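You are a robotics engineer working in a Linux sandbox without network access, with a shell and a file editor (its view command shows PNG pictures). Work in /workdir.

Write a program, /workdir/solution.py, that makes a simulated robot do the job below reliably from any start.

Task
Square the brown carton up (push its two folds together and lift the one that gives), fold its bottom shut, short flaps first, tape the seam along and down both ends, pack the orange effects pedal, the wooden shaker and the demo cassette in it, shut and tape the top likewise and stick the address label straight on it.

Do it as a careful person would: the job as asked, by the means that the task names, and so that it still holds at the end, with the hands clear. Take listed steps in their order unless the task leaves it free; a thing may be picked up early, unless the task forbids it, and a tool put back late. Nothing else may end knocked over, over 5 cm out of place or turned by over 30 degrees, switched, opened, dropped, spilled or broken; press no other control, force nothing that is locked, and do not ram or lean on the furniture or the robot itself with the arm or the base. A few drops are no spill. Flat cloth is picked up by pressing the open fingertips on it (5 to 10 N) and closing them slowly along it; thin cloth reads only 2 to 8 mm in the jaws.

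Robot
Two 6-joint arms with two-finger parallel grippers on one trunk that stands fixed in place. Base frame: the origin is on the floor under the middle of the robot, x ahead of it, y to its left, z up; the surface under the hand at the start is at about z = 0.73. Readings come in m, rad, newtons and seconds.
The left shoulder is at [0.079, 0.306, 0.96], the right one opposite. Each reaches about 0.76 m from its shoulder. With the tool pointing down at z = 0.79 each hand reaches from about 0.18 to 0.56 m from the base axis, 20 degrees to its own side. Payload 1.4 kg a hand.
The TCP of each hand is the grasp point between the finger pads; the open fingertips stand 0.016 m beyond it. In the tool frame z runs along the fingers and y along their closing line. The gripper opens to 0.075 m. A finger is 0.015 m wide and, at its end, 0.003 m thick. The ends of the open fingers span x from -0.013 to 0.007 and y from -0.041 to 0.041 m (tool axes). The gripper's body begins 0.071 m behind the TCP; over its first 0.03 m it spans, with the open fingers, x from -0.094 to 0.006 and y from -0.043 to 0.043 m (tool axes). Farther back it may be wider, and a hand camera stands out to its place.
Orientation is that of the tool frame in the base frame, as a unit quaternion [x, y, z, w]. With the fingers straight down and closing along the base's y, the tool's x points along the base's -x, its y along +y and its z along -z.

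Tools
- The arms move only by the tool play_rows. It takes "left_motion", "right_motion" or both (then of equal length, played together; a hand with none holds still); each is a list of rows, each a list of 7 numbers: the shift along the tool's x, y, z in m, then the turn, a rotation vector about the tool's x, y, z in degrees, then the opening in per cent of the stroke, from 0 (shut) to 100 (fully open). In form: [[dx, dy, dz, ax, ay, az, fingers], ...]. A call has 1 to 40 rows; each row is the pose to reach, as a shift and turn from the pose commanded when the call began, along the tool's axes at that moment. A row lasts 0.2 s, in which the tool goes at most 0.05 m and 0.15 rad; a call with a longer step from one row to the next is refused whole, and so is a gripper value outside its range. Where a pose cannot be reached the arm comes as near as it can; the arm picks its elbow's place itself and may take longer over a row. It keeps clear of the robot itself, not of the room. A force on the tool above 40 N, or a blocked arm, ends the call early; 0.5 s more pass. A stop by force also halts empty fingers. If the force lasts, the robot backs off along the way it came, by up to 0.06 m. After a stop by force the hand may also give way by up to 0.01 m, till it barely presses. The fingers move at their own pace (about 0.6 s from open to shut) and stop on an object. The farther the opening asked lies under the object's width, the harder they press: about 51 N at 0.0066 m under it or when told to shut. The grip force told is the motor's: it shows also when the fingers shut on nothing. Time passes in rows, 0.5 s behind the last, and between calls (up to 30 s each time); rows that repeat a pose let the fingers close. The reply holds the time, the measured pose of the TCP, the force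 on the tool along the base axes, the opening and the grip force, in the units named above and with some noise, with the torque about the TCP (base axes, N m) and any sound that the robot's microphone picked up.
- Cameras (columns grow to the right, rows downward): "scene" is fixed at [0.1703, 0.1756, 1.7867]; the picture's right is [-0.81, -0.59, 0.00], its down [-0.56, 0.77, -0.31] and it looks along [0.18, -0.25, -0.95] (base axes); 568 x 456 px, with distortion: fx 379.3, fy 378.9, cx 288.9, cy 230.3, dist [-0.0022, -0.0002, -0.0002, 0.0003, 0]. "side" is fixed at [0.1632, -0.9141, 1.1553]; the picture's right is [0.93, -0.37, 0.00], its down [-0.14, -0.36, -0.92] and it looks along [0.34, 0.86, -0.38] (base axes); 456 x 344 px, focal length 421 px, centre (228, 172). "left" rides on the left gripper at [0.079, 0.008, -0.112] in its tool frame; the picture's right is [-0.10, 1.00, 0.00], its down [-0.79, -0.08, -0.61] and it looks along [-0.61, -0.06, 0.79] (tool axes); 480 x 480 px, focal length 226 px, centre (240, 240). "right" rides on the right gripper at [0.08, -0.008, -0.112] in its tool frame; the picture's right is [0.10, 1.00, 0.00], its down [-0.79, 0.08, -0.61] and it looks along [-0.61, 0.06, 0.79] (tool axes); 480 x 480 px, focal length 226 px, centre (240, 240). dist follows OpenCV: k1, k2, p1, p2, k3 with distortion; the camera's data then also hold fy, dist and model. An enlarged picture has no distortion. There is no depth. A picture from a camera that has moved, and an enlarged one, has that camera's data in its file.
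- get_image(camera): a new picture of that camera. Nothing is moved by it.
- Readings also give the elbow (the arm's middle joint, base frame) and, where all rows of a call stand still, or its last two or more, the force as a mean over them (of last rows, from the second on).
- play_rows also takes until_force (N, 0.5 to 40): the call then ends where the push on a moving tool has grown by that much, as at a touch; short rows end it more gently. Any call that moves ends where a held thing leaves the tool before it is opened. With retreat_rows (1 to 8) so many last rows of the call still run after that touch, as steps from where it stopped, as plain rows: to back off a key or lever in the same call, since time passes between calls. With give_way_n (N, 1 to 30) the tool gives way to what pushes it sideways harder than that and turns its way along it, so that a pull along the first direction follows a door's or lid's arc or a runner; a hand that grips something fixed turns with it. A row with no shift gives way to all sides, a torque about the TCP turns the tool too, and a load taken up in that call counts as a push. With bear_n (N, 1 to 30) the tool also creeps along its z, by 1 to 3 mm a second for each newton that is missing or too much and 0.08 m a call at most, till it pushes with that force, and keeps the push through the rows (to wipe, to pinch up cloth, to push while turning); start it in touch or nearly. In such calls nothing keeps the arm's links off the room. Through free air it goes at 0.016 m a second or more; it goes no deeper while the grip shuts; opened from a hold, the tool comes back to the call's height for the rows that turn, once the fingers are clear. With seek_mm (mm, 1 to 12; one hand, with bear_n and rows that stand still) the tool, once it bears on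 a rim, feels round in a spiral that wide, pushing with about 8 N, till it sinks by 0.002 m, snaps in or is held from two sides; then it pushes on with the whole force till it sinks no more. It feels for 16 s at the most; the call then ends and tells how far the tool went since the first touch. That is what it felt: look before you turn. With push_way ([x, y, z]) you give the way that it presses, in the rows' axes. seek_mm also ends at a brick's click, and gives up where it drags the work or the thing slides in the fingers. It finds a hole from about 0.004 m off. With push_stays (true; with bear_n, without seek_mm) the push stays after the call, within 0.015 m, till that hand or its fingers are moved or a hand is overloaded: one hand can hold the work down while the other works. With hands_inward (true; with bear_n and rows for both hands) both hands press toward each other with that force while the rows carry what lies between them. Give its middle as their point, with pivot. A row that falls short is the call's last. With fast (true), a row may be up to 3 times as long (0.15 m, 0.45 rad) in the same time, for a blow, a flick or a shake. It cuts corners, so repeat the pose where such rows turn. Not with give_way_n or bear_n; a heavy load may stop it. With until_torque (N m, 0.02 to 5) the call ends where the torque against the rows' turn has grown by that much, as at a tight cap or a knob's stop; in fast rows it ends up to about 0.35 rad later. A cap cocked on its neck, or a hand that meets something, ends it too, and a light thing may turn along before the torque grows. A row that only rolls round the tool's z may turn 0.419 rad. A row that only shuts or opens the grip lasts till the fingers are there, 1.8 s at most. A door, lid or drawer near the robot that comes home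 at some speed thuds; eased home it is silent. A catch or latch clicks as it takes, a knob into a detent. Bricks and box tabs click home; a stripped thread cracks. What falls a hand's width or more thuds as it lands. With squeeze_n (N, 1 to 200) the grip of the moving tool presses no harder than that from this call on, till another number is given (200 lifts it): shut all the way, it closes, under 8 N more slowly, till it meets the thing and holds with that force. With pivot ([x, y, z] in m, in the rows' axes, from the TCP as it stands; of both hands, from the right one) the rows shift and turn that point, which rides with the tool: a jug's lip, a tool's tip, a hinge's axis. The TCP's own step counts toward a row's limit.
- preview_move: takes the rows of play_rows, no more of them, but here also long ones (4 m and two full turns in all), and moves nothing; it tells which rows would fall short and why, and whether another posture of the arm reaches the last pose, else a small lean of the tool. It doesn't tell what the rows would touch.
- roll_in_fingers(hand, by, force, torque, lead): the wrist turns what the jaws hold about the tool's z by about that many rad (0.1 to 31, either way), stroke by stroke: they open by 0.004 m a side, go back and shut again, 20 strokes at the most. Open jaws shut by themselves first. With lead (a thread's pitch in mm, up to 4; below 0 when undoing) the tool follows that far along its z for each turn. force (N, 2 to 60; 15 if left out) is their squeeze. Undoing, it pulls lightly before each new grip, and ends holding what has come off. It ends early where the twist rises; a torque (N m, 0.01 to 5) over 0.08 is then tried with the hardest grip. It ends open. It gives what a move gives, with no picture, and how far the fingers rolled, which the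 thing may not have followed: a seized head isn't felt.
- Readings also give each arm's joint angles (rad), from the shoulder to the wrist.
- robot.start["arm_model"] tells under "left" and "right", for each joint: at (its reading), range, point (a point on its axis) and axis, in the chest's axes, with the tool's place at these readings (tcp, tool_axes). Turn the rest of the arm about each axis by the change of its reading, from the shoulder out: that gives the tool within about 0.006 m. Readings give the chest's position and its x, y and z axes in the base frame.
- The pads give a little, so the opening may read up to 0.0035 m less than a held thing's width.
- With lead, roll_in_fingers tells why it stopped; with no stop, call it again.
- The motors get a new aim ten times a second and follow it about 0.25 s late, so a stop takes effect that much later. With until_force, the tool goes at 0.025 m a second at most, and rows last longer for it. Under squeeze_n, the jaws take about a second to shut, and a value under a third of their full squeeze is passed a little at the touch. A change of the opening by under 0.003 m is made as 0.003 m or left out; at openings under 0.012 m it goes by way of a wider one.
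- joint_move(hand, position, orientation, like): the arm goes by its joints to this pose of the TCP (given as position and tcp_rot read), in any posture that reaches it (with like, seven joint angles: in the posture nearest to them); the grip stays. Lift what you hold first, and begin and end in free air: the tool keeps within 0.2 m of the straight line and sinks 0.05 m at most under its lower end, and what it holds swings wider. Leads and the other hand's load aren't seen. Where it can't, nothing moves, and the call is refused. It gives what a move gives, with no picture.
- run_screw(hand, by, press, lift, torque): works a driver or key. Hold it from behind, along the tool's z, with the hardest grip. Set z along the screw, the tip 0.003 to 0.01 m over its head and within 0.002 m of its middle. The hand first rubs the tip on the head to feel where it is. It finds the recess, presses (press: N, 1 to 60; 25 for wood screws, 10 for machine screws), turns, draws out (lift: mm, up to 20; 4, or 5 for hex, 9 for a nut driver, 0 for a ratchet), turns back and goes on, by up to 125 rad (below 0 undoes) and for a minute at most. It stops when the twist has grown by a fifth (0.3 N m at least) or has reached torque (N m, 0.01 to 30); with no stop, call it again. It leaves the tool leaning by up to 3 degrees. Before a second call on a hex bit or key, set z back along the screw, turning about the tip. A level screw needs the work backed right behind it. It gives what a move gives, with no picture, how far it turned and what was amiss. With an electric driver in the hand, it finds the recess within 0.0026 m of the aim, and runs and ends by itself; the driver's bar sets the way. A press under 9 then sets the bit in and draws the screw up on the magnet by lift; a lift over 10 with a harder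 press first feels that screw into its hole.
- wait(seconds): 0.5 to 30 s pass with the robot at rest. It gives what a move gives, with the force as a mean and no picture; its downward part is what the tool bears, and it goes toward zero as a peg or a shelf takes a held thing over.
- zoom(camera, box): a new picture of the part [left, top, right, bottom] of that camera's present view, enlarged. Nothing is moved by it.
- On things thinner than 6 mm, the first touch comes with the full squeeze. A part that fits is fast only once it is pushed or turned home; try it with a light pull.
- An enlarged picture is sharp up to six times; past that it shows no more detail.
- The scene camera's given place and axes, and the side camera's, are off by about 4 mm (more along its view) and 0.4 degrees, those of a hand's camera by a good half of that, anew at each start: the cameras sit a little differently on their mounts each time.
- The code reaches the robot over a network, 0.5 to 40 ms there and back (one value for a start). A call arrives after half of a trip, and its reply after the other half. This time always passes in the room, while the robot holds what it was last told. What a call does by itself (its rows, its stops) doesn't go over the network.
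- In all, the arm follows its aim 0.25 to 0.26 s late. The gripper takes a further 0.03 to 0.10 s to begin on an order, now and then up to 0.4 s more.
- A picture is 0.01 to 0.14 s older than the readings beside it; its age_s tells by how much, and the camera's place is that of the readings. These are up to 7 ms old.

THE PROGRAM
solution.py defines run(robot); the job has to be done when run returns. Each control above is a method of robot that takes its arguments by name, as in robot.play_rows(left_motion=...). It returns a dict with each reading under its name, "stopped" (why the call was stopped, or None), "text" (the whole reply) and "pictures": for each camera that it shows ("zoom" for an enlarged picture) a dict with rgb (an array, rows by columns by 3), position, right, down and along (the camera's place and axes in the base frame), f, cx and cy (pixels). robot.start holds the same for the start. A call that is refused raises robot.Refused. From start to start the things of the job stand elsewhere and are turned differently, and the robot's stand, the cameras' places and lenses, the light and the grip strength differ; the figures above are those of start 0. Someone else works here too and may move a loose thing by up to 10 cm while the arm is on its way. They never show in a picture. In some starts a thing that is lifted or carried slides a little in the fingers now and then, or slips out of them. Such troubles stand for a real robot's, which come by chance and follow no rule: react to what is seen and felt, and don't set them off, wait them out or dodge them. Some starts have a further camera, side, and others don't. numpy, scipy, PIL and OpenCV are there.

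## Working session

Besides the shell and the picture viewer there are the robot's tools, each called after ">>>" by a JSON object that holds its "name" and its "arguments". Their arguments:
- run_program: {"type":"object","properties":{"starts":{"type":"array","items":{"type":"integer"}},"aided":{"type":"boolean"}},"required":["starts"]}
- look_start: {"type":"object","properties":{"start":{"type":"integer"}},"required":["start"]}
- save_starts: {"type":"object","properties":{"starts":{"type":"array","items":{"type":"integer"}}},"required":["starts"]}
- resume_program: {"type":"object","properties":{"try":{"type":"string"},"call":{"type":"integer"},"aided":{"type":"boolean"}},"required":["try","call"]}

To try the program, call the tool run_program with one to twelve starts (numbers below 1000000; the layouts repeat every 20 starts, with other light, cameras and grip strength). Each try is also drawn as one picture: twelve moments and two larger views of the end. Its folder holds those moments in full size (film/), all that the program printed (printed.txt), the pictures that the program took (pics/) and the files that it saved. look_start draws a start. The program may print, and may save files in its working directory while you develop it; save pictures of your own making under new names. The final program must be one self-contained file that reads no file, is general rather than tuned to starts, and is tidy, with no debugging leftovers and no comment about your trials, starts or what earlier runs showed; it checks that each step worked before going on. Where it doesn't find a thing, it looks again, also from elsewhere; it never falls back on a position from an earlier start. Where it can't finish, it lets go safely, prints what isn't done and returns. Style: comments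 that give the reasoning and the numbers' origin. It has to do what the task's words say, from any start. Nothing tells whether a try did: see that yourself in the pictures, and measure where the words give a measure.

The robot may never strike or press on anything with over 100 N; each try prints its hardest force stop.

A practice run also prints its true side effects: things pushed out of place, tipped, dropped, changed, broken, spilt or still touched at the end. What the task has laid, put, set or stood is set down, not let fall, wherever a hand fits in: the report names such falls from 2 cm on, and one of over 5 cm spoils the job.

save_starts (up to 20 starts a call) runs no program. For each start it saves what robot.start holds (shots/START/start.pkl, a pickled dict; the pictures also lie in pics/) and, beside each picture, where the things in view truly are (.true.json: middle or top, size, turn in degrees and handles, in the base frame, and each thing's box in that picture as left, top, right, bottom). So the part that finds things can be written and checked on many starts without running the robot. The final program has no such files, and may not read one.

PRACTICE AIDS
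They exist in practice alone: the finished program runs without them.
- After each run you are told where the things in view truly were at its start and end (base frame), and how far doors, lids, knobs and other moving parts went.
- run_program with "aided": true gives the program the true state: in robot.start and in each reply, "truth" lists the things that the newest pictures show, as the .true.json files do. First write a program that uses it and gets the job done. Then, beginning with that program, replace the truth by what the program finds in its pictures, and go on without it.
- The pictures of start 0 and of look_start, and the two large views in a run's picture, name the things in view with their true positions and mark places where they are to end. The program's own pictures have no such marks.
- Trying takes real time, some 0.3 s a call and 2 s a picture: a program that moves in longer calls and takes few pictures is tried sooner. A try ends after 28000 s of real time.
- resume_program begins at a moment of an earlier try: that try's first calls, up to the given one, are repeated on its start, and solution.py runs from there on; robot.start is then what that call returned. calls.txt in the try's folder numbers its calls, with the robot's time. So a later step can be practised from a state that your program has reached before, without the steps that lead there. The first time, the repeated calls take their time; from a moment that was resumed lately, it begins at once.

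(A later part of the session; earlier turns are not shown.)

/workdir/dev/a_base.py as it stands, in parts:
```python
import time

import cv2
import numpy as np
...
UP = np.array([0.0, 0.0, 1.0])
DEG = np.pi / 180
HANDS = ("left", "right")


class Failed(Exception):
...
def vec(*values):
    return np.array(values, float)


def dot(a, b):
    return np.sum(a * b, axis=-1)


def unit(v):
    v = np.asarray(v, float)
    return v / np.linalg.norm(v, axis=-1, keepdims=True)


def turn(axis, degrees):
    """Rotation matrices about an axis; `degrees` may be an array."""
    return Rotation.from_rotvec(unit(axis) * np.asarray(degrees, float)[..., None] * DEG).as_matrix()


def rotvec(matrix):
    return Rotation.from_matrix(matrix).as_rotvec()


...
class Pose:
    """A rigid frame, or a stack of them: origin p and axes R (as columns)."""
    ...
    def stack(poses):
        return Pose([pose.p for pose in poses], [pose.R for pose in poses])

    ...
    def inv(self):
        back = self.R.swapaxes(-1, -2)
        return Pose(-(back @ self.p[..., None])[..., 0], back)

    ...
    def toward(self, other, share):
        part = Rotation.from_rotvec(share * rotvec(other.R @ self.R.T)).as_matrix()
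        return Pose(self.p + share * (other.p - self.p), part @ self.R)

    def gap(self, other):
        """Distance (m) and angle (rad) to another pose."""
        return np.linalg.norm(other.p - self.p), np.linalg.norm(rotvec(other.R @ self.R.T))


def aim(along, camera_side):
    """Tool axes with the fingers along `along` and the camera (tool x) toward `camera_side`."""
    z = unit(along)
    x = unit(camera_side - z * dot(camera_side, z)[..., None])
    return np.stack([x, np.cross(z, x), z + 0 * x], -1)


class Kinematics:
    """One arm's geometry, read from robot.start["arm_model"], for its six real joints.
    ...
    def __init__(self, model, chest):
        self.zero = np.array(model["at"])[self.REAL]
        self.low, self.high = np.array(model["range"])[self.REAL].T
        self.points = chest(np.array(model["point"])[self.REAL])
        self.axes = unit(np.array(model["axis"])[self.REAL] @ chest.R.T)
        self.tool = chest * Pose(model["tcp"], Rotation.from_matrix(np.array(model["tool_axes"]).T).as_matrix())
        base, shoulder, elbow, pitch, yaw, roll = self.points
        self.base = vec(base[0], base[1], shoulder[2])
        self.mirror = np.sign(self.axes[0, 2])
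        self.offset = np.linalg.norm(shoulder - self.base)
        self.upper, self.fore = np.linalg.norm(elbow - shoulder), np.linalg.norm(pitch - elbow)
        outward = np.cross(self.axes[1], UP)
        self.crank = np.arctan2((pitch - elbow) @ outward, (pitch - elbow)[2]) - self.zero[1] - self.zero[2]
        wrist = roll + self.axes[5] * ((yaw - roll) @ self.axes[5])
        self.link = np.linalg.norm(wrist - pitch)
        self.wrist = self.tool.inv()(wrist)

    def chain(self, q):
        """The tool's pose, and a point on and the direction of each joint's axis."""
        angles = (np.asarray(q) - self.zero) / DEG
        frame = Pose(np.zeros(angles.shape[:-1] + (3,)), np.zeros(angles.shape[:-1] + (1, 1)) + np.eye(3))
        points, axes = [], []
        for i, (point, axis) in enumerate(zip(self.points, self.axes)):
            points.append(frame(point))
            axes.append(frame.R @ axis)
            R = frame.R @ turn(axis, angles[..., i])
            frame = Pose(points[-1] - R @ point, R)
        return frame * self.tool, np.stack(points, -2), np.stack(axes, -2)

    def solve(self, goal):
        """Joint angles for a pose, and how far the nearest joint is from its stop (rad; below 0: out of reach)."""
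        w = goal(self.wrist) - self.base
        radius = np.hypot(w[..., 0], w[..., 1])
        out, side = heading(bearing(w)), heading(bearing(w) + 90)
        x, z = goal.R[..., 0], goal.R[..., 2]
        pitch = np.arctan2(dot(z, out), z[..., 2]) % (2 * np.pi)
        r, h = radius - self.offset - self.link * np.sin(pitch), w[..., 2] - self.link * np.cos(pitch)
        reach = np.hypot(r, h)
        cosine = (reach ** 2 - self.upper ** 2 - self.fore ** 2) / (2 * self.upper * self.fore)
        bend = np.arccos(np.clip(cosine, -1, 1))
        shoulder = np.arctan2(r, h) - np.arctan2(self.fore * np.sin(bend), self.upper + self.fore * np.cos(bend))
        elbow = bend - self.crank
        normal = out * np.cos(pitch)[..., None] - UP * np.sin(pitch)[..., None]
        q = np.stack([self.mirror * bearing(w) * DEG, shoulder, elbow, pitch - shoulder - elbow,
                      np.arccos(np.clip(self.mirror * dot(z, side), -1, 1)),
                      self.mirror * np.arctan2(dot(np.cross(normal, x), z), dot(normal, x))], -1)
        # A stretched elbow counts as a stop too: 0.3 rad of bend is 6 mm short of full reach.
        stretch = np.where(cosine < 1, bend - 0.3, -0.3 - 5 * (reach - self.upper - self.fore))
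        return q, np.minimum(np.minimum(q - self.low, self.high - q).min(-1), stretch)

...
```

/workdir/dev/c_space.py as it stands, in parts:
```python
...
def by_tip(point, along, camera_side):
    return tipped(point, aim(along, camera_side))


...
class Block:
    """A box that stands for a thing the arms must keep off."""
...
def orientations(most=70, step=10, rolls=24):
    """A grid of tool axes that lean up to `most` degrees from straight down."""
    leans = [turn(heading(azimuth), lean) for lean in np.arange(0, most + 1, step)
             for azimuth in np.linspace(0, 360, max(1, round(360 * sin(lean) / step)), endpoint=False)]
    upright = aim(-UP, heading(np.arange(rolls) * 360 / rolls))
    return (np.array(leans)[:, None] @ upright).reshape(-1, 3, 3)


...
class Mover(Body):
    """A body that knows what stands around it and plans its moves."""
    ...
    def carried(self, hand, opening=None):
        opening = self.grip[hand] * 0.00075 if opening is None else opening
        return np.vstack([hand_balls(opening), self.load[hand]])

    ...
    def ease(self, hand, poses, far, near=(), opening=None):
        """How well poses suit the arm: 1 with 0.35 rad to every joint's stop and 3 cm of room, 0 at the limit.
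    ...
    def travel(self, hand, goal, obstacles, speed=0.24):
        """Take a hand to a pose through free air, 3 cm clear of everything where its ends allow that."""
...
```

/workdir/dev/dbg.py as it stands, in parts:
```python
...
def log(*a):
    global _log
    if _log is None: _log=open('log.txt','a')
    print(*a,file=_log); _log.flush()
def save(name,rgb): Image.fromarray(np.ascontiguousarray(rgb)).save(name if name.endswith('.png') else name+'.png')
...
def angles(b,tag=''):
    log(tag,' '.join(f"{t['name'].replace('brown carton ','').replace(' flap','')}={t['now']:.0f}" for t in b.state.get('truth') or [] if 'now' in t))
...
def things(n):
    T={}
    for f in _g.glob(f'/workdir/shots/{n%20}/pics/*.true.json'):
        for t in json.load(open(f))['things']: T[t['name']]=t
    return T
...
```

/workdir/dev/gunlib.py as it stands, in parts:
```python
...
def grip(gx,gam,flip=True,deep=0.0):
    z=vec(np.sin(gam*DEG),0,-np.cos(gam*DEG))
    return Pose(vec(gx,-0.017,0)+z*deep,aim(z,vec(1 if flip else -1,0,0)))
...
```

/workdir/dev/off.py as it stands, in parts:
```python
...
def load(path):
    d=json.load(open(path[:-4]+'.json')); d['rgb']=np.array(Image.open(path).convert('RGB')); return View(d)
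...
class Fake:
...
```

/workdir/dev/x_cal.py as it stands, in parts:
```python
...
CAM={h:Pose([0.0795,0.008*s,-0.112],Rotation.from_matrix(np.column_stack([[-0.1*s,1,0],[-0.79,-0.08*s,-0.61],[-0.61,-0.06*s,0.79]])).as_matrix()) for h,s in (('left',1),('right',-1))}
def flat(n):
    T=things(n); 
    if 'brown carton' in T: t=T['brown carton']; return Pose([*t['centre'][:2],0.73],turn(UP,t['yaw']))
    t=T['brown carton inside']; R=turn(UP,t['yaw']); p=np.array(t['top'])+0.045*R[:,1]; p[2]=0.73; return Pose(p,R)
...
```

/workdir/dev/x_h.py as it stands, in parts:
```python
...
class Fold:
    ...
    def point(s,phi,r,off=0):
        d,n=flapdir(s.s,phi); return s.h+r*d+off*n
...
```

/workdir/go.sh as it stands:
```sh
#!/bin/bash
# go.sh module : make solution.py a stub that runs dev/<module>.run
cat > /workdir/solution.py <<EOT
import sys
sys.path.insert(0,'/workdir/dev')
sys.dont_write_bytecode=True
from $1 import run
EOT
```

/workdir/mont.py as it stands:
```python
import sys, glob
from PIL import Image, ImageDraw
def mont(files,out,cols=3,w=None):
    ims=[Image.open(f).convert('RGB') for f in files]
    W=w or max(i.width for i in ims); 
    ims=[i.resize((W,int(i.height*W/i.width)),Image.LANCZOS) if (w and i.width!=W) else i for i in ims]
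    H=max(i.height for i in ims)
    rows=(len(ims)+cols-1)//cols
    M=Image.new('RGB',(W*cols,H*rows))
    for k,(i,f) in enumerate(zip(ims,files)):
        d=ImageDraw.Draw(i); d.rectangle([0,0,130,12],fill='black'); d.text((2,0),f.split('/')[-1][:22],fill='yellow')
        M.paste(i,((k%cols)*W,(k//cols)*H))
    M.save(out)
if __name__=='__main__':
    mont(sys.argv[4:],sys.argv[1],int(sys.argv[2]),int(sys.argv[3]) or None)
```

```bash
cd /workdir; mkdir -p src; cp dev/a_base.py dev/b_body.py dev/c_space.py src/; cd src; python3 - <<'EOF'
s=open('a_base.py').read()
s=s.replace("import time\n\nimport cv2","import copy\nimport itertools\nimport re\n\nimport cv2")
s=s.replace('''def aim(along, camera_side):''','''def flat_pose(x, y, degrees, z=BENCH):
    return Pose((x, y, z), turn(UP, degrees))


def slight(error, about):
    """The motion by a shift and a rotation vector (six numbers) about a point."""
    return Pose(about + error[:3], Rotation.from_rotvec(error[3:]).as_matrix()) * Pose(-about)


def aim(along, camera_side):''')
s=s.replace('''HANDS = ("left", "right")
''','''HANDS = ("left", "right")
BENCH = 0.73  # the bench's top. The arms are calibrated against it, so it is exact in the frame used here.
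''')
s=s.replace('''        self.wrist = self.tool.inv()(wrist)
''','''        self.wrist = self.tool.inv()(wrist)
        self.offsets, self.mount = np.zeros(6), Pose()

    def corrected(self, error):
        """This arm with its joints' zeros off by error[:6] and its base moved by error[6:]."""
        arm = copy.copy(self)
        arm.offsets, arm.mount = error[:6], slight(error[6:], self.base)
        return arm
''')
s=s.replace('''        angles = (np.asarray(q) - self.zero) / DEG
        frame = Pose(np.zeros(angles.shape[:-1] + (3,)), np.zeros(angles.shape[:-1] + (1, 1)) + np.eye(3))
''','''        angles = (np.asarray(q) + self.offsets - self.zero) / DEG
        none = 0 * angles[..., :1]
        frame = Pose(self.mount.p + none, self.mount.R + none[..., None])
''')
s=s.replace('''        w = goal(self.wrist) - self.base
''','''        goal = self.mount.inv() * goal
        w = goal(self.wrist) - self.base
''')
s=s.replace("dot(normal, x))], -1)\n","dot(normal, x))], -1) - self.offsets\n")
open('a_base.py','w').write(s)
EOF
cat > b_body.py <<'EOF'
from a_base import *

# Each hand's camera in its tool frame, from the robot's description.
CAMERA = {hand: Pose((0.0795, 0.008 * side, -0.112), aim(vec(-0.61, -0.06 * side, 0.79), vec(-0.1 * side, 1, 0)))
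          for hand, side in zip(HANDS, (1, -1))}


class View:
    """A picture with its camera: maps between pixels and the base frame."""

    def __init__(self, data, correction=Pose()):
        self.rgb = np.ascontiguousarray(data["rgb"])
        self.size = vec(*self.rgb.shape[1::-1])
        self.given = Pose(data["position"], aim(data["along"], np.array(data["right"], float)))
        self.pose = correction * self.given
        self.f = vec(data["f"], data.get("fy", data["f"]))
        self.c = vec(data["cx"], data["cy"])
        self.dist = np.array(data.get("dist", np.zeros(5)), float)

    def pixel(self, points):
        d = (points - self.pose.p) @ self.pose.R
        xy = d[..., :2] / np.maximum(d[..., 2:], 1e-3)
        if self.dist.any():
            k1, k2, p1, p2, k3 = self.dist
            x, y = xy[..., 0], xy[..., 1]
            r2 = np.minimum(x * x + y * y, 1.5)
            radial = 1 + r2 * (k1 + r2 * (k2 + r2 * k3))
            xy = np.stack([x * radial + 2 * p1 * x * y + p2 * (r2 + 2 * x * x),
                           y * radial + p1 * (r2 + 2 * y * y) + 2 * p2 * x * y], -1)
        return xy * self.f + self.c - 0.5

    def ray(self, pixels):
        xy = (np.asarray(pixels, float) + 0.5 - self.c) / self.f
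        if self.dist.any():
            xy = cv2.undistortPoints(xy.reshape(-1, 1, 2), np.eye(3), self.dist).reshape(xy.shape)
        return np.concatenate([xy, np.ones_like(xy[..., :1])], -1) @ self.pose.R.T

    def hit(self, pixels, z):
        """Where the pixels' rays meet the level z."""
        d = self.ray(pixels)
        return self.pose.p + d * ((z - self.pose.p[2]) / d[..., 2:])


class Body:
    """The robot's controls in absolute, corrected poses. Keeps track of the commanded pose of each hand.

    `read` is each arm as its motors tell it, `arm` as it truly is; they are alike until the calibration.
    """

    def __init__(self, robot):
        self.robot = robot
        self.state = dict(robot.start)
        chest = Pose(self.state["chest position"], np.array(self.state["chest axes"]).T)
        self.read = {h: Kinematics(robot.start["arm_model"][h], chest) for h in HANDS}
        self.arm = dict(self.read)
        self.mounts = {camera: Pose() for camera in HANDS + ("scene",)}  # how each camera is off
        self.cmd = {h: self.pose(h) for h in HANDS}
        self.grip = {h: 0.075 for h in HANDS}

    def call(self, name, **arguments):
        reply = getattr(self.robot, name)(**arguments)
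        self.state.update(reply)
        return reply

    def joints(self, hand):
        return np.array(self.state[hand + "_joint angles"])[Kinematics.REAL]

    def correction(self, hand, q, mount=Pose()):
        """The motion from where the tool (or what is mounted on it) is read at these angles to where it is."""
        return self.arm[hand].chain(q)[0] * mount * self.read[hand].chain(q)[0].inv()

    def pose(self, hand):
        told = Pose(self.state[hand + "_position"], Rotation.from_quat(self.state[hand + "_tcp_rot"]).as_matrix())
        return self.correction(hand, self.joints(hand)) * told

    def force(self, hand):
        return np.array(self.state[hand + "_force"])

    def width(self, hand):
        return self.state[hand + "_grip_width"]

    def view(self, camera, data):
        mount = self.mounts[camera]
        return View(data, self.correction(camera, self.joints(camera), mount) if camera in HANDS else mount)

    def wait(self, seconds=0.5):
        self.call("wait", seconds=seconds)

    def move(self, paths, speed=0.15, spin=35.0, hold=0, **options):
        """Lead the hands through their lists of poses (m/s, degrees/s); both keep in step.

        A number in a list is a new opening in m. Returns why the move was stopped, or None.
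        """
        paths = {h: list(p) if isinstance(p, (list, tuple)) else [p] for h, p in paths.items()}
        now = {h: (self.cmd[h], self.grip[h]) for h in paths}
        rows = []
        for k in range(max(len(p) for p in paths.values())):
            goal, count = dict(now), 1
            for h, path in paths.items():
                if k < len(path) and isinstance(path[k], Pose):
                    goal[h] = (path[k], now[h][1])
                    far, angle = now[h][0].gap(path[k])
                    # A row lasts 0.2 s and may go 0.05 m and 0.15 rad, of which the correction may take a little.
                    count = max(count, int(np.ceil(max(far / min(0.2 * speed, 0.045),
                                                       angle / min(0.2 * spin * DEG, 0.135)) - 1e-6)))
                elif k < len(path):
                    goal[h] = (now[h][0], float(np.clip(path[k], 0, 0.075)))
            rows += [{h: (now[h][0].toward(goal[h][0], i / count), goal[h][1]) for h in paths}
                     for i in range(1, count + 1)]
            now = goal
        rows += [now] * hold
        for first in range(0, len(rows), 40):
            stopped = self.play(rows[first:first + 40], options)
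            if stopped:
                return stopped
        return None

    def play(self, rows, options):
        motions = {}
        for h in rows[0]:
            poses = Pose.stack([self.cmd[h]] + [row[h][0] for row in rows])
            told = self.correction(h, self.arm[h].solve(poses)[0]).inv() * poses
            steps = told[0].inv() * told[1:]
            openings = [row[h][1] / 0.00075 for row in rows]
            motions[h + "_motion"] = np.column_stack([steps.p, rotvec(steps.R) / DEG, np.clip(openings, 0, 100)]).tolist()
        reply = self.call("play_rows", **motions, **options)
        stopped = reply["stopped"]
        found = re.search(r"row (\d+)", stopped or "")
        k = min(int(found.group(1)), len(rows)) - 1 if found else len(rows) - 1
        for h in rows[0]:
            start, (end, self.grip[h]) = rows[k - 1][h][0] if k else self.cmd[h], rows[k][h]
            if stopped and "now the measured one" in reply["text"]:
                end = self.pose(h)
            elif stopped:
                # The command is left on the stopped row's line, as far along as the tool got.
                line = end.p - start.p
                share = (self.pose(h).p - start.p) @ line / max(line @ line, 1e-8)
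                end = start.toward(end, float(np.clip(share, -3, 1)))
            self.cmd[h] = end
        return stopped
EOF
sed -i 's/self.grip\[hand\] \* 0.00075/self.grip[hand]/g' c_space.py; grep -n "0.00075" c_space.py; grep -rn "stopped" /workdir/runs/*/log.txt | sed 's/.*!! call [0-9]*: //' | sed 's/row [0-9]*/row N/; s/[0-9.]* N/X N/g' | cut -c1-130 | sort | uniq -c | sort -rn | head -20
```

```text
      3 stopped in rowX N (right hand): the held thing left the tool; the commanded pose is now the measured one
      2 stopped in rowX N (right hand): the force on the tool passed its limit at X N (the readings are from after the
      1 stopped in rowX N (left hand): the held thing left the tool; the commanded pose is now the measured one
      1 stopped in rowX N (left hand): the force on the tool passed its limit at X N (the readings are from after the 
      1 stopped in rowX N (left hand): the arm was blocked (hand on something outside); the commanded pose is now the m
      1 /workdir/runs/029_start9/log.txt:1:['2.74 times; it has an f, cx and cy of its own', 'arm_model', 'chest axes', 'chest position', 
      1 /workdir/runs/026_start9/log.txt:10:[5 t=8] lift right: p [ 0.3736 -0.5973  0.9199] lag [0. 0. 0.] rot [0. 0. 0.] F [-0.3  0.9  0.
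      1 /workdir/runs/017_start9/log.txt:71:[26 t=25] uf right: p [ 0.3751 -0.4749  0.7606] lag [ 0.1 -1.9  2.1] rot [-0.2 -0.1 -0.1] F [ 
      1 /workdir/runs/017_start9/log.txt:17:[5 t=7] uf left: p [ 0.3762 -0.048   0.7704] lag [ 1.2 -1.   0.4] rot [-0.  -0.4  0.1] F [ 0.7
      1 /workdir/runs/015_start9/log.txt:5:[6 t=10] touch right: p [ 0.354  -0.4617  0.7455] lag [ 0.7 -1.7  3.7] rot [-0.4 -0.3  0. ] F [
      1 /workdir/runs/015_start9/log.txt:4:[5 t=7] touch left: p [ 0.352  -0.0615  0.751 ] lag [-0.7 -0.1  0. ] rot [ 0.1 -0.  -0.2] F [0.
      1 /workdir/runs/014_start9/log.txt:5:[6 t=10] touch right: p [ 0.3541 -0.462   0.7458] lag [ 0.8 -2.   4. ] rot [-0.5 -0.2 -0.1] F [
      1 /workdir/runs/014_start9/log.txt:4:[5 t=7] touch left: p [ 0.3521 -0.0616  0.7511] lag [-0.6 -0.2  0. ] rot [ 0.2  0.1 -0.2] F [ 0
      1 /workdir/runs/013_start9/log.txt:5:[6 t=10] touch right: p [ 0.3541 -0.462   0.7458] lag [ 0.8 -2.   4. ] rot [-0.5 -0.2 -0.1] F [
      1 /workdir/runs/013_start9/log.txt:4:[5 t=7] touch left: p [ 0.3521 -0.0616  0.7511] lag [-0.6 -0.2  0. ] rot [ 0.2  0.1 -0.2] F [ 0
      1 /workdir/runs/012_start17/log.txt:20:stopped in rowX N (right hand): the force on the tool passed its limit at X N (the readings a
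      1 /workdir/runs/012_start17/log.txt:19:[22 t=38]  right: p [ 0.4963 -0.4237  0.7459] lag [ -0.6  -3.7 105.2] rot [-0.2  3.2 -0.5] F 
      1 /workdir/runs/011_start9/log.txt:5:[6 t=10] touch right: p [ 0.3357 -0.4603  0.7444] lag [ 0.5 -0.2  0. ] rot [-0.4  0.  -0. ] F [
      1 /workdir/runs/011_start9/log.txt:4:[5 t=7] touch left: p [ 0.334  -0.0623  0.7512] lag [-1.3 -0.1  0. ] rot [-0.   0.1 -0.1] F [ 0
      1 /workdir/runs/011_start9/log.txt:28:[17 t=19]  right: p [ 0.432  -0.3869  0.9165] lag [ 96.8 -64.8  47.7] rot [-24.5 -23.2  -7. ] 
```

```bash
cd /workdir; cat > dev/x_data.py <<'EOF'
from stage import *
from x_cal import CAM, flat
def run(robot):
    b=Mover(robot); n=int(np.argmin([np.linalg.norm(np.array([t for t in robot.start['truth'] if 'pedal' in t['name'] or 'cassette' in t['name'] or 'shaker' in t['name']][0]['centre'])-things(k)[[t for t in robot.start['truth'] if 'pedal' in t['name'] or 'cassette' in t['name'] or 'shaker' in t['name']][0]['name']]['centre']) for k in range(20)]))
    C=flat(n); M=C(0.075,0,0); T=things(n); log(n)
    B=[Block('low',Pose((0.5,0,0.77)),(1.2,2,0.1)),Block('sign',Pose(C(0.1,0.42,0.15),C.R),(0.6,0.2,0.36))]
    G=orientations(80,10,24); data=[]
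    HOME={'left':by_tip(vec(0.2,0.55,0.97),vec(0.2,0.4,-1),vec(-1,-1,0)),'right':by_tip(vec(0.2,-0.6,0.97),vec(0.2,-0.4,-1),vec(-1,1,0))}
    for h in HANDS: b.travel(h,HOME[h],B)
    def keep(cam,r,key): data.append((cam,{h:b.joints(h) for h in HANDS},r['pictures'][key],r.get('truth')))
    keep('scene',b.call('get_image',camera='scene'),'scene'); v=b.pictures['scene']
    for X,s in [(M,0.23),(C(0.385,0.05,0),0.2)]+[(np.array(T[k]['centre']),0.1) for k in ('orange effects pedal','wooden shaker','demo cassette','address label')]:
        u=v.pixel(X); k=s*v.f[0]/v.pose.inv()(X)[2]
        keep('scene',b.call('zoom',camera='scene',box=np.clip([u[0]-k,u[1]-k,u[0]+k,u[1]+k],0,[568,456,568,456]).tolist()),'zoom')
    for h in HANDS:
        cam=Pose(np.zeros((len(G),3)),G)*CAM[h]; d_=unit(cam.R[:,:,2]-0.3*cam.R[:,:,1])
        P=Pose.stack([Pose(M-d_[i]*d-cam.p[i],G[i]) for d in (0.25,0.33) for i in range(len(G))])
        ok=(b.ease(h,P,B,(),0.0)>0.6)&((P*CAM[h]).R[:,2,2]<-0.5); P=P[ok]; q=b.arm[h].solve(P)[0]
        ch=[0]
        for k in range(6): ch.append(int(np.linalg.norm((q[:,None]-q[ch])*vec(2,1,1,1,1,0.7),axis=-1).min(1).argmax()))
        ch=sorted(ch[1:],key=lambda i:q[i,5]); b.move({h:[0]})
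        for i in ch:
            try: b.travel(h,P[i],B)
            except Failed as e: log(e); continue
            b.wait(0.5); keep(h,b.call('get_image',camera=h),h)
        b.travel(h,HOME[h],B)
    pickle.dump((dict(robot.start),data),open('data.pkl','wb'))
EOF
./go.sh x_data
```

```text
(no output)
```

>>> {"name": "run_program", "arguments": {"starts": [0,30,32,33], "aided": true}}

```text
start 0: the program ran to its end; ended at 70 s after 49 calls; force stops 0; side effects: none; picture: runs/059_start0/film.png
truly, at the start (base frame, m): orange effects pedal middle [0.396, -0.019, 0.749], turned 48.0 degrees; brown carton inside top [0.394, -0.234, 0.808], turned -69.0 degrees; wooden shaker middle [0.445, 0.092, 0.748], turned -69.0 degrees; demo cassette middle [0.648, -0.266, 0.765], turned -70.0 degrees; address label middle [0.6, 0.052, 0.805], turned -88.0 degrees; woofer middle [0.365, 0.365, 0.759], turned -90.0 degrees; brass thumb nut middle [0.345, 0.463, 0.737], turned -90.0 degrees; brown carton left bottom flap middle [0.346, -0.22, 0.738], turned to 0.0 degrees (shut 90.0, open 0.0); brown carton front bottom flap middle [0.353, -0.25, 0.732], turned to 0.0 degrees (shut 90.0, open 0.0); brass thumb nut middle [0.4, 0.463, 0.737], turned -90.0 degrees; brown carton back bottom flap middle [0.405, -0.39, 0.741], turned to 0.0 degrees (shut 90.0, open 0.0); woofer ring middle [0.365, 0.245, 0.735], turned -90.0 degrees; brown carton left wall middle [0.425, -0.19, 0.738], turned to 2.0 degrees (shut 90.0, open 0.0); brown carton right bottom flap middle [0.42, -0.417, 0.734], turned to -0.0 degrees (shut 90.0, open 0.0); brown carton back wall middle [0.489, -0.359, 0.741], turned to 178.0 degrees (shut 90.0, open 0.0); plywood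 frame middle [0.54, 0.385, 0.742], turned 0.0 degrees
truly, at the end (base frame, m): orange effects pedal middle [0.396, -0.019, 0.749], turned 48.0 degrees; brown carton inside top [0.394, -0.234, 0.808], turned -69.0 degrees; wooden shaker middle [0.445, 0.092, 0.748], turned -69.0 degrees; demo cassette middle [0.648, -0.266, 0.765], turned -70.0 degrees; address label middle [0.6, 0.052, 0.805], turned -88.0 degrees; brass thumb nut middle [0.345, 0.463, 0.737], turned -90.0 degrees; oak parts strip middle [0.375, 0.635, 0.736], turned -90.0 degrees; brass thumb nut middle [0.4, 0.463, 0.737], turned -90.0 degrees; woofer middle [0.365, 0.365, 0.759], turned -90.0 degrees; brown carton right bottom flap middle [0.42, -0.417, 0.734], turned to -0.0 degrees (shut 90.0, open 0.0); brown carton back bottom flap middle [0.405, -0.39, 0.741], turned to 0.0 degrees (shut 90.0, open 0.0); speaker back panel middle [0.52, 0.565, 0.788], turned -90.0 degrees; red tape gun middle [0.512, -0.526, 0.759], turned 8.0 degrees; woofer ring middle [0.365, 0.245, 0.735], turned -90.0 degrees; brown carton right wall middle [0.499, -0.387, 0.734], turned to 2.0 degrees (shut 90.0, open 0.0); brown carton back wall middle [0.489, -0.359, 0.741], turned to 178.0 degrees (shut 90.0, open 0.0)
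truly, parts that move: brown carton left bottom flap turns from 90 (shut) to 0 (open) degrees: 0 at the start, 0 to 0 on the way, 0 at the end; brown carton front bottom flap turns from 90 (shut) to 0 (open) degrees: 0 at the start, 0 to 0 on the way, 0 at the end; brown carton back bottom flap turns from 90 (shut) to 0 (open) degrees: 0 at the start, 0 to 0 on the way, 0 at the end; brown carton left wall turns from 90 (shut) to 0 (open) degrees: 2 at the start, 2 to 2 on the way, 2 at the end; brown carton right bottom flap turns from 90 (shut) to 0 (open) degrees: -0 at the start, -0 to -0 on the way, -0 at the end; brown carton back wall turns from 90 (shut) to 0 (open) degrees: 178 at the start, 178 to 178 on the way, 178 at the end; brown carton right wall turns from 90 (shut) to 0 (open) degrees: 2 at the start, 2 to 2 on the way, 2 at the end; brown carton left top flap turns from 90 (shut) to 0 (open) degrees: 0 at the start, 0 to 0 on the way, 0 at the end

start 30: the program ran to its end; ended at 69 s after 49 calls; force stops 0; side effects: none; picture: runs/059_start30/film.png
truly, at the start (base frame, m): brown carton middle [0.398, -0.132, 0.732], turned -78.0 degrees; orange effects pedal middle [0.405, 0.043, 0.749], turned -101.0 degrees; brown carton inside top [0.355, -0.141, 0.808], turned -78.0 degrees; wooden shaker middle [0.478, 0.159, 0.748], turned 162.0 degrees; demo cassette middle [0.706, -0.099, 0.765], turned -105.0 degrees; address label middle [0.63, 0.071, 0.805], turned -78.0 degrees; brown carton back bottom flap middle [0.342, -0.296, 0.741], turned to 0.0 degrees (shut 90.0, open 0.0); brown carton front bottom flap middle [0.311, -0.15, 0.732], turned to 0.0 degrees (shut 90.0, open 0.0); brown carton left bottom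 flap middle [0.309, -0.119, 0.738], turned to 0.0 degrees (shut 90.0, open 0.0); brown carton back wall middle [0.429, -0.278, 0.741], turned to 178.0 degrees (shut 90.0, open 0.0); brown carton right bottom flap middle [0.352, -0.325, 0.734], turned to -0.0 degrees (shut 90.0, open 0.0); brown carton left wall middle [0.392, -0.102, 0.738], turned to 2.0 degrees (shut 90.0, open 0.0); brown carton right wall middle [0.435, -0.308, 0.734], turned to 2.0 degrees (shut 90.0, open 0.0); brown carton back top flap middle [0.516, -0.26, 0.741], turned to 0.0 degrees (shut 90.0, open 0.0); brown carton front top flap middle [0.485, -0.113, 0.732], turned to 0.0 degrees (shut 90.0, open 0.0); brown carton left top flap middle [0.475, -0.085, 0.738], turned to 0.0 degrees (shut 90.0, open 0.0)
truly, at the end (base frame, m): brown carton middle [0.398, -0.132, 0.732], turned -78.0 degrees; orange effects pedal middle [0.405, 0.043, 0.749], turned -101.0 degrees; brown carton inside top [0.355, -0.141, 0.808], turned -78.0 degrees; wooden shaker middle [0.478, 0.159, 0.748], turned 162.0 degrees; demo cassette middle [0.706, -0.099, 0.765], turned -105.0 degrees; address label middle [0.63, 0.071, 0.805], turned -78.0 degrees; brass thumb nut middle [0.395, 0.513, 0.737], turned -90.0 degrees; woofer middle [0.415, 0.415, 0.759], turned -90.0 degrees; brass thumb nut middle [0.45, 0.513, 0.737], turned -90.0 degrees; oak parts strip middle [0.425, 0.685, 0.736], turned -90.0 degrees; brown carton right bottom flap middle [0.352, -0.325, 0.734], turned to -0.0 degrees (shut 90.0, open 0.0); brown carton back bottom flap middle [0.342, -0.296, 0.741], turned to 0.0 degrees (shut 90.0, open 0.0); woofer ring middle [0.415, 0.295, 0.735], turned -90.0 degrees; brown carton right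 wall middle [0.435, -0.308, 0.734], turned to 2.0 degrees (shut 90.0, open 0.0); speaker back panel middle [0.57, 0.615, 0.788], turned -90.0 degrees; brown carton back wall middle [0.429, -0.278, 0.741], turned to 178.0 degrees (shut 90.0, open 0.0)
truly, parts that move: brown carton back bottom flap turns from 90 (shut) to 0 (open) degrees: 0 at the start, 0 to 0 on the way, 0 at the end; brown carton front bottom flap turns from 90 (shut) to 0 (open) degrees: 0 at the start, 0 to 0 on the way, 0 at the end; brown carton left bottom flap turns from 90 (shut) to 0 (open) degrees: 0 at the start, 0 to 0 on the way, 0 at the end; brown carton back wall turns from 90 (shut) to 0 (open) degrees: 178 at the start, 178 to 178 on the way, 178 at the end; brown carton right bottom flap turns from 90 (shut) to 0 (open) degrees: -0 at the start, -0 to -0 on the way, -0 at the end; brown carton left wall turns from 90 (shut) to 0 (open) degrees: 2 at the start, 2 to 2 on the way, 2 at the end; brown carton right wall turns from 90 (shut) to 0 (open) degrees: 2 at the start, 2 to 2 on the way, 2 at the end; brown carton back top flap turns from 90 (shut) to 0 (open) degrees: 0 at the start, 0 to 0 on the way, 0 at the end

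start 32: the program ran to its end; ended at 68 s after 49 calls; force stops 0; side effects: music stand is still touched; picture: runs/059_start32/film.png
truly, at the start (base frame, m): brown carton middle [0.478, -0.008, 0.732], turned -123.0 degrees; orange effects pedal middle [0.617, -0.136, 0.749], turned 33.0 degrees; brown carton inside top [0.441, 0.016, 0.808], turned -123.0 degrees; wooden shaker middle [0.561, 0.253, 0.748], turned -28.0 degrees; demo cassette middle [0.53, -0.227, 0.765], turned -114.0 degrees; address label middle [0.646, 0.128, 0.805], turned -152.0 degrees; brown carton back bottom flap middle [0.322, -0.085, 0.741], turned to 0.0 degrees (shut 90.0, open 0.0); brown carton back wall middle [0.396, -0.133, 0.741], turned to 178.0 degrees (shut 90.0, open 0.0); red tape gun middle [0.267, -0.332, 0.759], turned -45.0 degrees; brown carton back top flap middle [0.47, -0.182, 0.741], turned to 0.0 degrees (shut 90.0, open 0.0); brown carton front bottom flap middle [0.404, 0.041, 0.732], turned to 0.0 degrees (shut 90.0, open 0.0); brown carton left bottom flap middle [0.424, 0.064, 0.738], turned to 0.0 degrees (shut 90.0, open 0.0); brown carton left wall middle [0.495, 0.017, 0.738], turned to 2.0 degrees (shut 90.0, open 0.0); brown carton front top flap middle [0.552, -0.057, 0.732], turned to 0.0 degrees (shut 90.0, open 0.0); brown carton left top flap middle [0.566, -0.029, 0.738], turned to 0.0 degrees (shut 90.0, open 0.0)
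truly, at the end (base frame, m): brown carton middle [0.478, -0.008, 0.732], turned -123.0 degrees; orange effects pedal middle [0.617, -0.136, 0.749], turned 33.0 degrees; brown carton inside top [0.441, 0.016, 0.808], turned -123.0 degrees; wooden shaker middle [0.561, 0.253, 0.748], turned -28.0 degrees; demo cassette middle [0.53, -0.227, 0.765], turned -114.0 degrees; address label middle [0.646, 0.128, 0.805], turned -152.0 degrees; red tape gun middle [0.267, -0.332, 0.759], turned -45.0 degrees; music stand middle [-0.001, -0.741, 0.601], turned -144.0 degrees
truly, parts that move: brown carton back bottom flap turns from 90 (shut) to 0 (open) degrees: 0 at the start, 0 to 0 on the way, 0 at the end; brown carton back wall turns from 90 (shut) to 0 (open) degrees: 178 at the start, 178 to 178 on the way, 178 at the end; brown carton back top flap turns from 90 (shut) to 0 (open) degrees: 0 at the start, 0 to 0 on the way, 0 at the end; brown carton front bottom flap turns from 90 (shut) to 0 (open) degrees: 0 at the start, 0 to 0 on the way, 0 at the end; brown carton left bottom flap turns from 90 (shut) to 0 (open) degrees: 0 at the start, 0 to 0 on the way, 0 at the end; brown carton left wall turns from 90 (shut) to 0 (open) degrees: 2 at the start, 2 to 2 on the way, 2 at the end; brown carton front top flap turns from 90 (shut) to 0 (open) degrees: 0 at the start, 0 to 0 on the way, 0 at the end; brown carton left top flap turns from 90 (shut) to 0 (open) degrees: 0 at the start, 0 to 0 on the way, 0 at the end

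start 33: the program ran to its end; ended at 75 s after 49 calls; force stops 0; side effects: none; picture: runs/059_start33/film.png
truly, at the start (base frame, m): brown carton middle [0.274, -0.117, 0.732], turned -71.0 degrees; orange effects pedal middle [0.52, -0.047, 0.749], turned -163.0 degrees; brown carton inside top [0.231, -0.131, 0.808], turned -71.0 degrees; wooden shaker middle [0.259, 0.141, 0.748], turned 177.0 degrees; demo cassette middle [0.518, -0.237, 0.765], turned -68.0 degrees; address label middle [0.455, 0.132, 0.805], turned -78.0 degrees; brown carton back wall middle [0.322, -0.258, 0.741], turned to 178.0 degrees (shut 90.0, open 0.0); brown carton left top flap middle [0.344, -0.061, 0.738], turned to 0.0 degrees (shut 90.0, open 0.0); brown carton right wall middle [0.332, -0.287, 0.734], turned to 2.0 degrees (shut 90.0, open 0.0); brown carton back bottom flap middle [0.238, -0.287, 0.741], turned to 0.0 degrees (shut 90.0, open 0.0); brown carton left wall middle [0.264, -0.088, 0.738], turned to 2.0 degrees (shut 90.0, open 0.0); brown carton right bottom flap middle [0.252, -0.314, 0.734], turned to -0.0 degrees (shut 90.0, open 0.0); brown carton back top flap middle [0.406, -0.23, 0.741], turned to 0.0 degrees (shut 90.0, open 0.0); brown carton right top flap middle [0.412, -0.259, 0.734], turned to -0.0 degrees (shut 90.0, open 0.0); brown carton front top flap middle [0.358, -0.088, 0.732], turned to 0.0 degrees (shut 90.0, open 0.0); brown carton left bottom flap middle [0.184, -0.116, 0.738], turned to 0.0 degrees (shut 90.0, open 0.0)
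truly, at the end (base frame, m): brown carton middle [0.274, -0.117, 0.732], turned -71.0 degrees; orange effects pedal middle [0.52, -0.047, 0.749], turned -163.0 degrees; brown carton inside top [0.231, -0.131, 0.808], turned -71.0 degrees; wooden shaker middle [0.259, 0.141, 0.748], turned 177.0 degrees; demo cassette middle [0.518, -0.237, 0.765], turned -68.0 degrees; address label middle [0.455, 0.132, 0.805], turned -78.0 degrees; woofer middle [0.265, 0.415, 0.759], turned -90.0 degrees; oak parts strip middle [0.275, 0.685, 0.736], turned -90.0 degrees; speaker back panel middle [0.42, 0.615, 0.788], turned -90.0 degrees; red tape gun middle [0.397, -0.5, 0.759], turned 0.0 degrees; woofer ring middle [0.265, 0.295, 0.735], turned -90.0 degrees; plywood frame middle [0.44, 0.435, 0.742], turned 0.0 degrees; brown carton right bottom flap middle [0.252, -0.314, 0.734], turned to -0.0 degrees (shut 90.0, open 0.0); brown carton back bottom flap middle [0.238, -0.287, 0.741], turned to 0.0 degrees (shut 90.0, open 0.0); brown carton right wall middle [0.332, -0.287, 0.734], turned to 2.0 degrees (shut 90.0, open 0.0); grey baffle middle [0.44, 0.288, 0.741], turned 0.0 degrees
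truly, parts that move: brown carton back wall turns from 90 (shut) to 0 (open) degrees: 178 at the start, 178 to 178 on the way, 178 at the end; brown carton left top flap turns from 90 (shut) to 0 (open) degrees: 0 at the start, 0 to 0 on the way, 0 at the end; brown carton right wall turns from 90 (shut) to 0 (open) degrees: 2 at the start, 2 to 2 on the way, 2 at the end; brown carton back bottom flap turns from 90 (shut) to 0 (open) degrees: 0 at the start, 0 to 0 on the way, 0 at the end; brown carton left wall turns from 90 (shut) to 0 (open) degrees: 2 at the start, 2 to 2 on the way, 2 at the end; brown carton right bottom flap turns from 90 (shut) to 0 (open) degrees: -0 at the start, -0 to -0 on the way, -0 at the end; brown carton back top flap turns from 90 (shut) to 0 (open) degrees: 0 at the start, 0 to 0 on the way, 0 at the end; brown carton right top flap turns from 90 (shut) to 0 (open) degrees: -0 at the start, -0 to -0 on the way, -0 at the end
```

```bash
cd /workdir; cat runs/059*/log.txt; python3 mont.py v/a.png 7 300 $(ls runs/059_start32/pics/*.png | grep -v /000_) $(ls runs/059_start33/pics/*.png | grep -v /000_ | head -9)
```

```text
0
10
12
13
```

View /workdir/v/a.png

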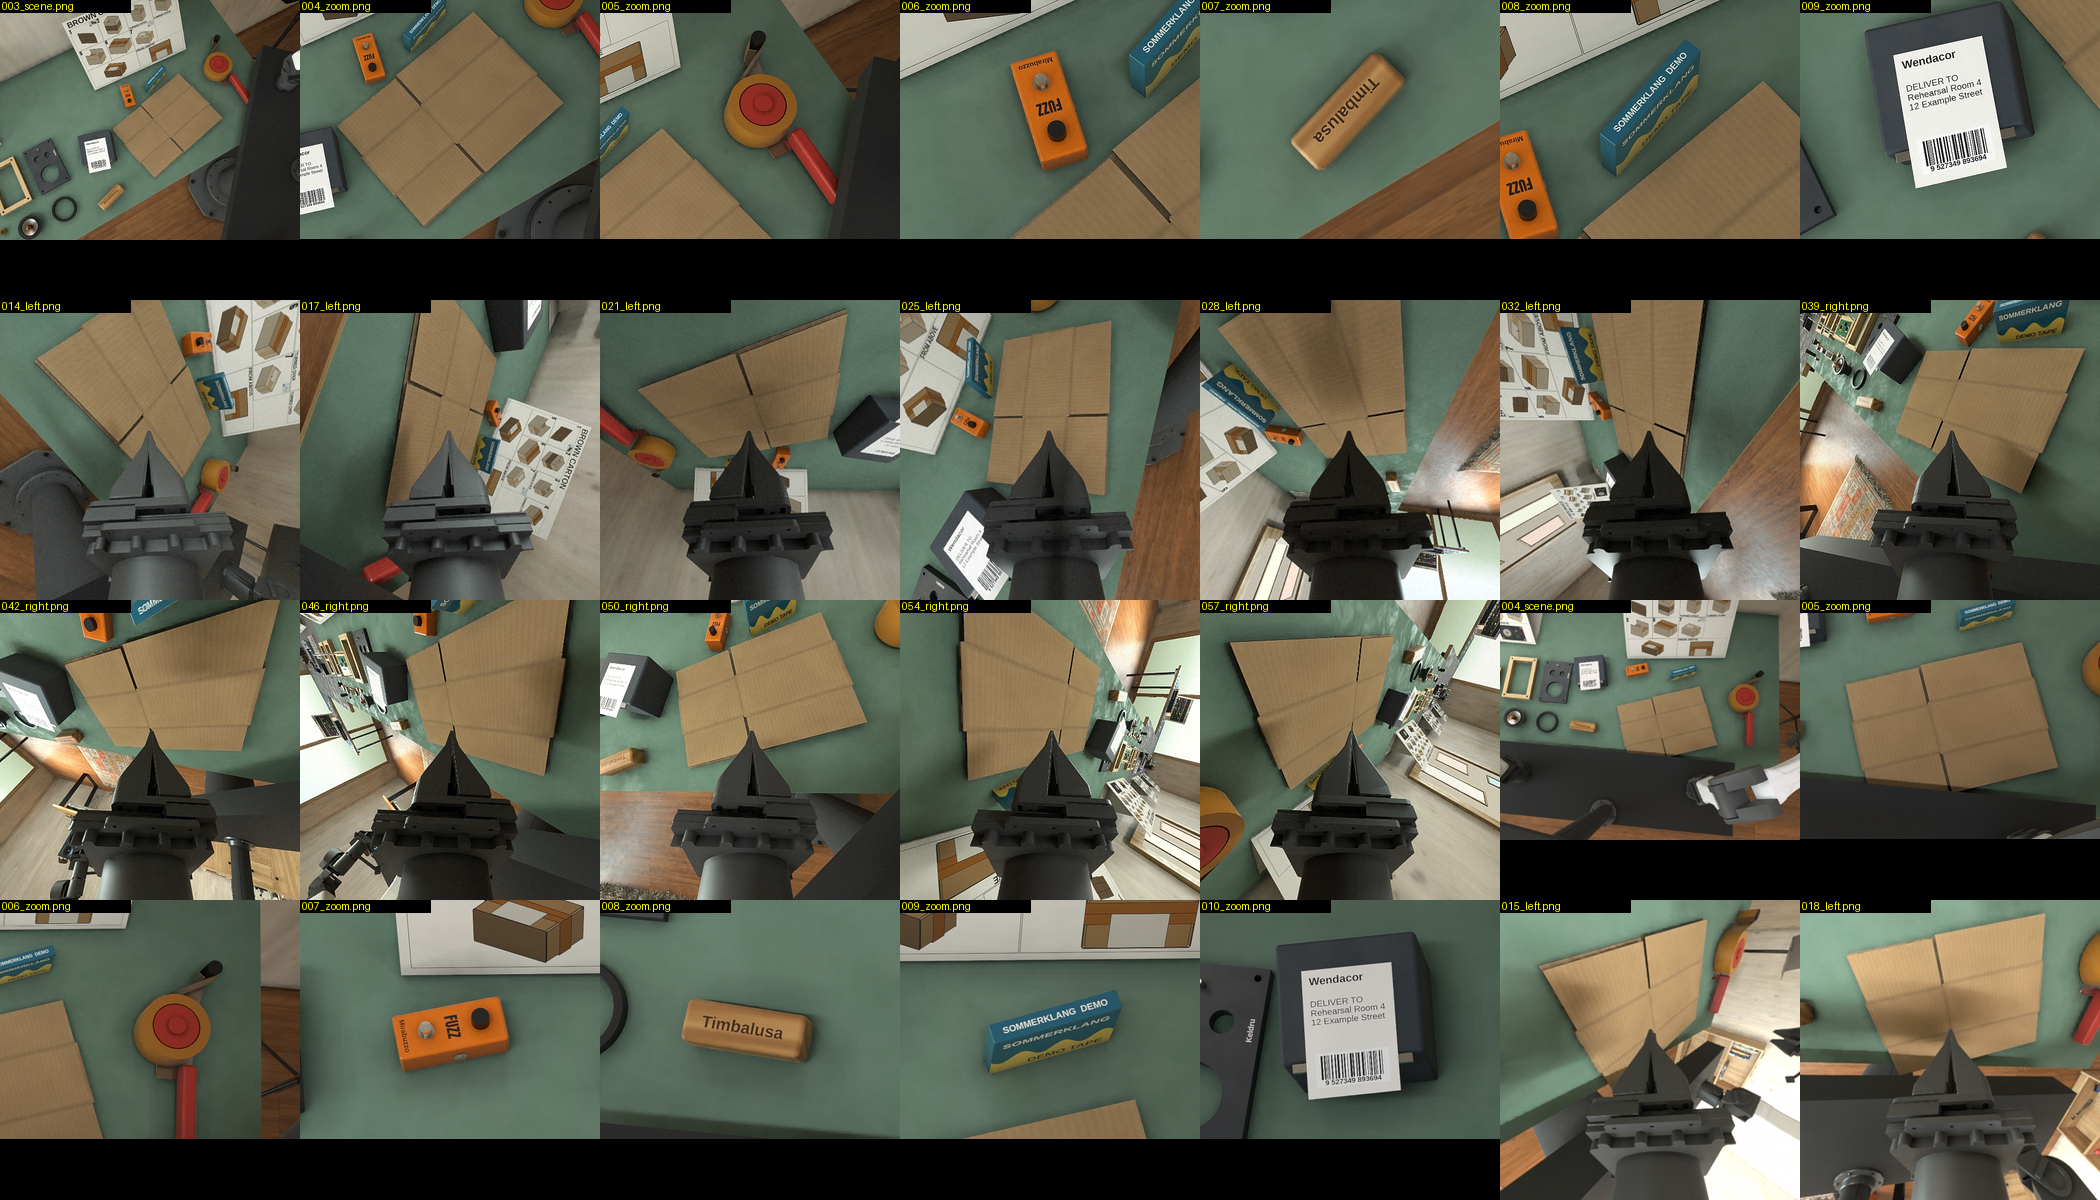

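View /workdir/runs/059_start32/film.png

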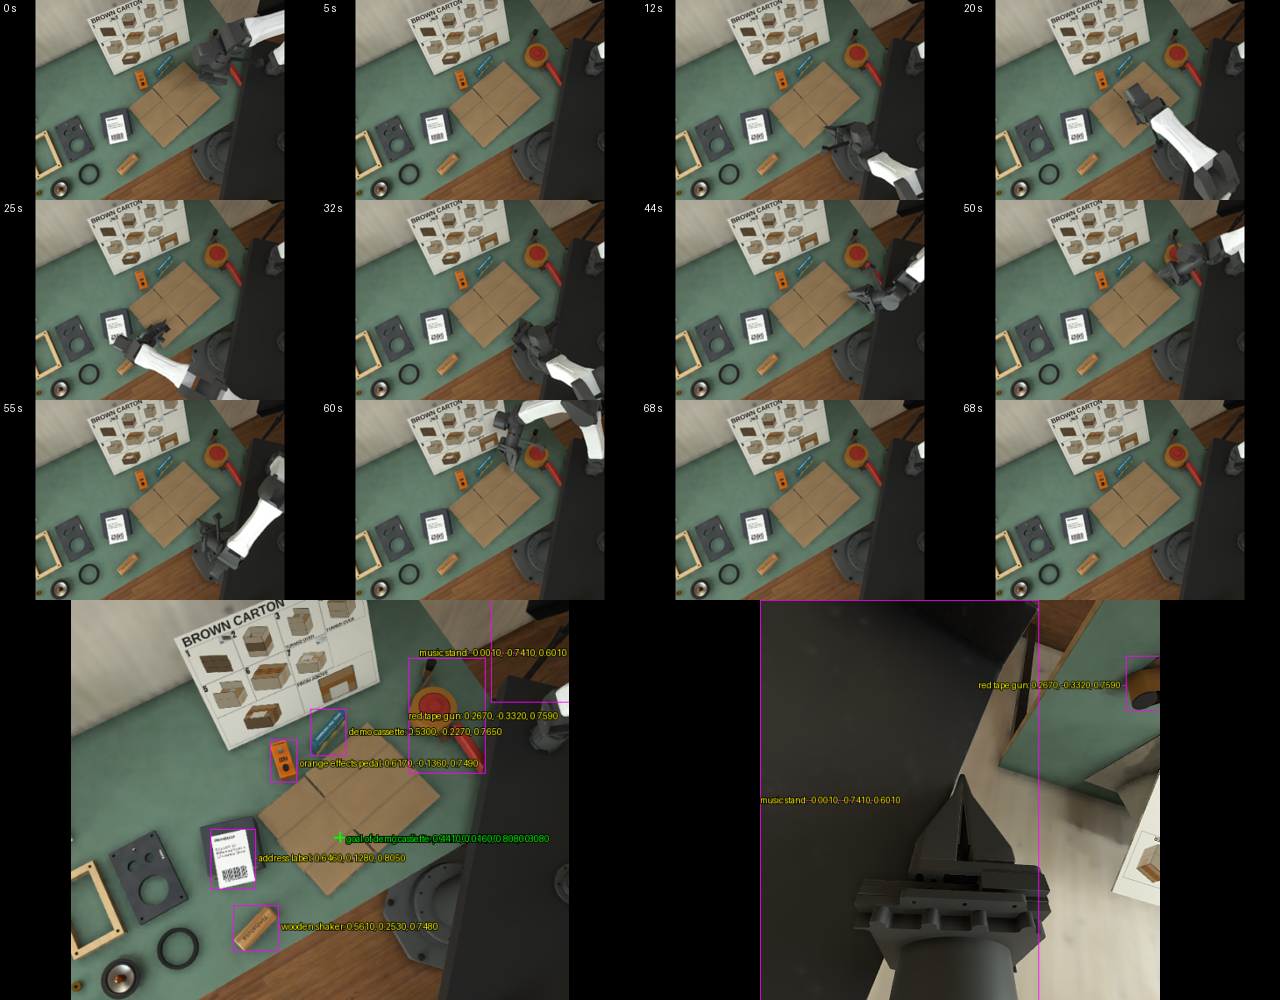

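```bash
cd /workdir; cat > /tmp/t.py <<'EOF'
import sys; sys.path.insert(0,'/workdir/dev')
from off import *
print([np.round(Fake(n).start['pictures']['scene']['position'],2).tolist() for n in range(20)])
print([np.round(Fake(n).start['right_position'],2).tolist() for n in range(20)])
import matplotlib; matplotlib.use('Agg')
EOF
python3 /tmp/t.py; cat > /tmp/t.py <<'EOF'
import sys; sys.path.insert(0,'/workdir/dev')
from off import *
rows=[]
for s in (0,30,32,33):
    st,data=pickle.load(open(f'/workdir/runs/059_start{s}/data.pkl','rb')); ims=[]
    def T(p):
        L=np.log(cv2.GaussianBlur(p['rgb'].astype(np.float32),(0,0),1)+4); return np.dstack([L[...,0]-L[...,1],L[...,2]-L[...,1],L[...,1]])
    for idx in ([0,1],[2],[3],[4],[5],list(range(7,13))):
        A=T(data[idx[0] if idx[0]>6 else 0][2]); t=np.median(A[(A[...,0]<-0.1)&(A[...,2]>3.8)],0)
        A=np.vstack([(T(data[i][2])-t).reshape(-1,3) for i in idx]); A=A[A[:,2]>-1.3]
        x=np.clip((A[:,0]+0.8)*120,0,299).astype(int); y=np.clip((0.6-A[:,1])*120,0,269).astype(int)
        H=np.zeros((270,300)); np.add.at(H,(y,x),1); im=cv2.applyColorMap((np.clip(np.log1p(H)/7,0,1)*255).astype(np.uint8),cv2.COLORMAP_HOT)[...,::-1].copy()
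        for a in np.arange(-0.5,1.6,0.5): im[::3,int((a+0.8)*120)]=(0,160,255)
        for a in np.arange(-1.5,0.6,0.5): im[int((0.6-a)*120),::3]=(0,160,255)
        ims.append(im)
    rows.append(np.hstack(ims))
Image.fromarray(np.vstack(rows)).save('/workdir/v/a.png')
EOF
python3 /tmp/t.py
```

```text
[[0.17, 0.18, 1.79], [0.17, 0.14, 1.76], [0.21, 0.21, 1.78], [0.4, -0.09, 1.85], [0.22, 0.13, 1.83], [0.26, 0.17, 1.82], [0.25, -0.04, 1.74], [0.6, -0.11, 1.71], [0.06, 0.29, 2.01], [0.17, 0.2, 1.82], [0.34, -0.11, 1.79], [0.18, -0.06, 1.77], [0.29, 0.3, 1.8], [0.03, 0.06, 1.74], [0.12, 0.03, 1.85], [0.32, -0.02, 1.79], [-0.01, 0.11, 1.86], [-0.02, -0.0, 2.05], [0.21, 0.26, 1.78], [0.69, -0.02, 1.66]]
[[0.28, -0.28, 0.96], [0.28, -0.19, 1.02], [0.29, -0.17, 1.0], [0.35, -0.3, 0.96], [0.27, -0.45, 1.0], [0.3, -0.14, 1.0], [0.36, -0.25, 0.96], [0.3, -0.25, 1.0], [0.3, -0.15, 0.96], [0.32, -0.23, 1.02], [0.28, -0.17, 1.01], [0.32, -0.23, 0.96], [0.3, -0.14, 0.99], [0.36, -0.3, 0.96], [0.3, -0.26, 0.96], [0.31, -0.13, 1.0], [0.26, -0.3, 1.03], [0.31, -0.24, 1.03], [0.3, -0.15, 0.96], [0.31, -0.12, 0.96]]Traceback (most recent call last):
  File "/tmp/t.py", line 5, in <module>
    import matplotlib; matplotlib.use('Agg')
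    ^^^^^^^^^^^^^^^^^
ModuleNotFoundError: No module named 'matplotlib'
```

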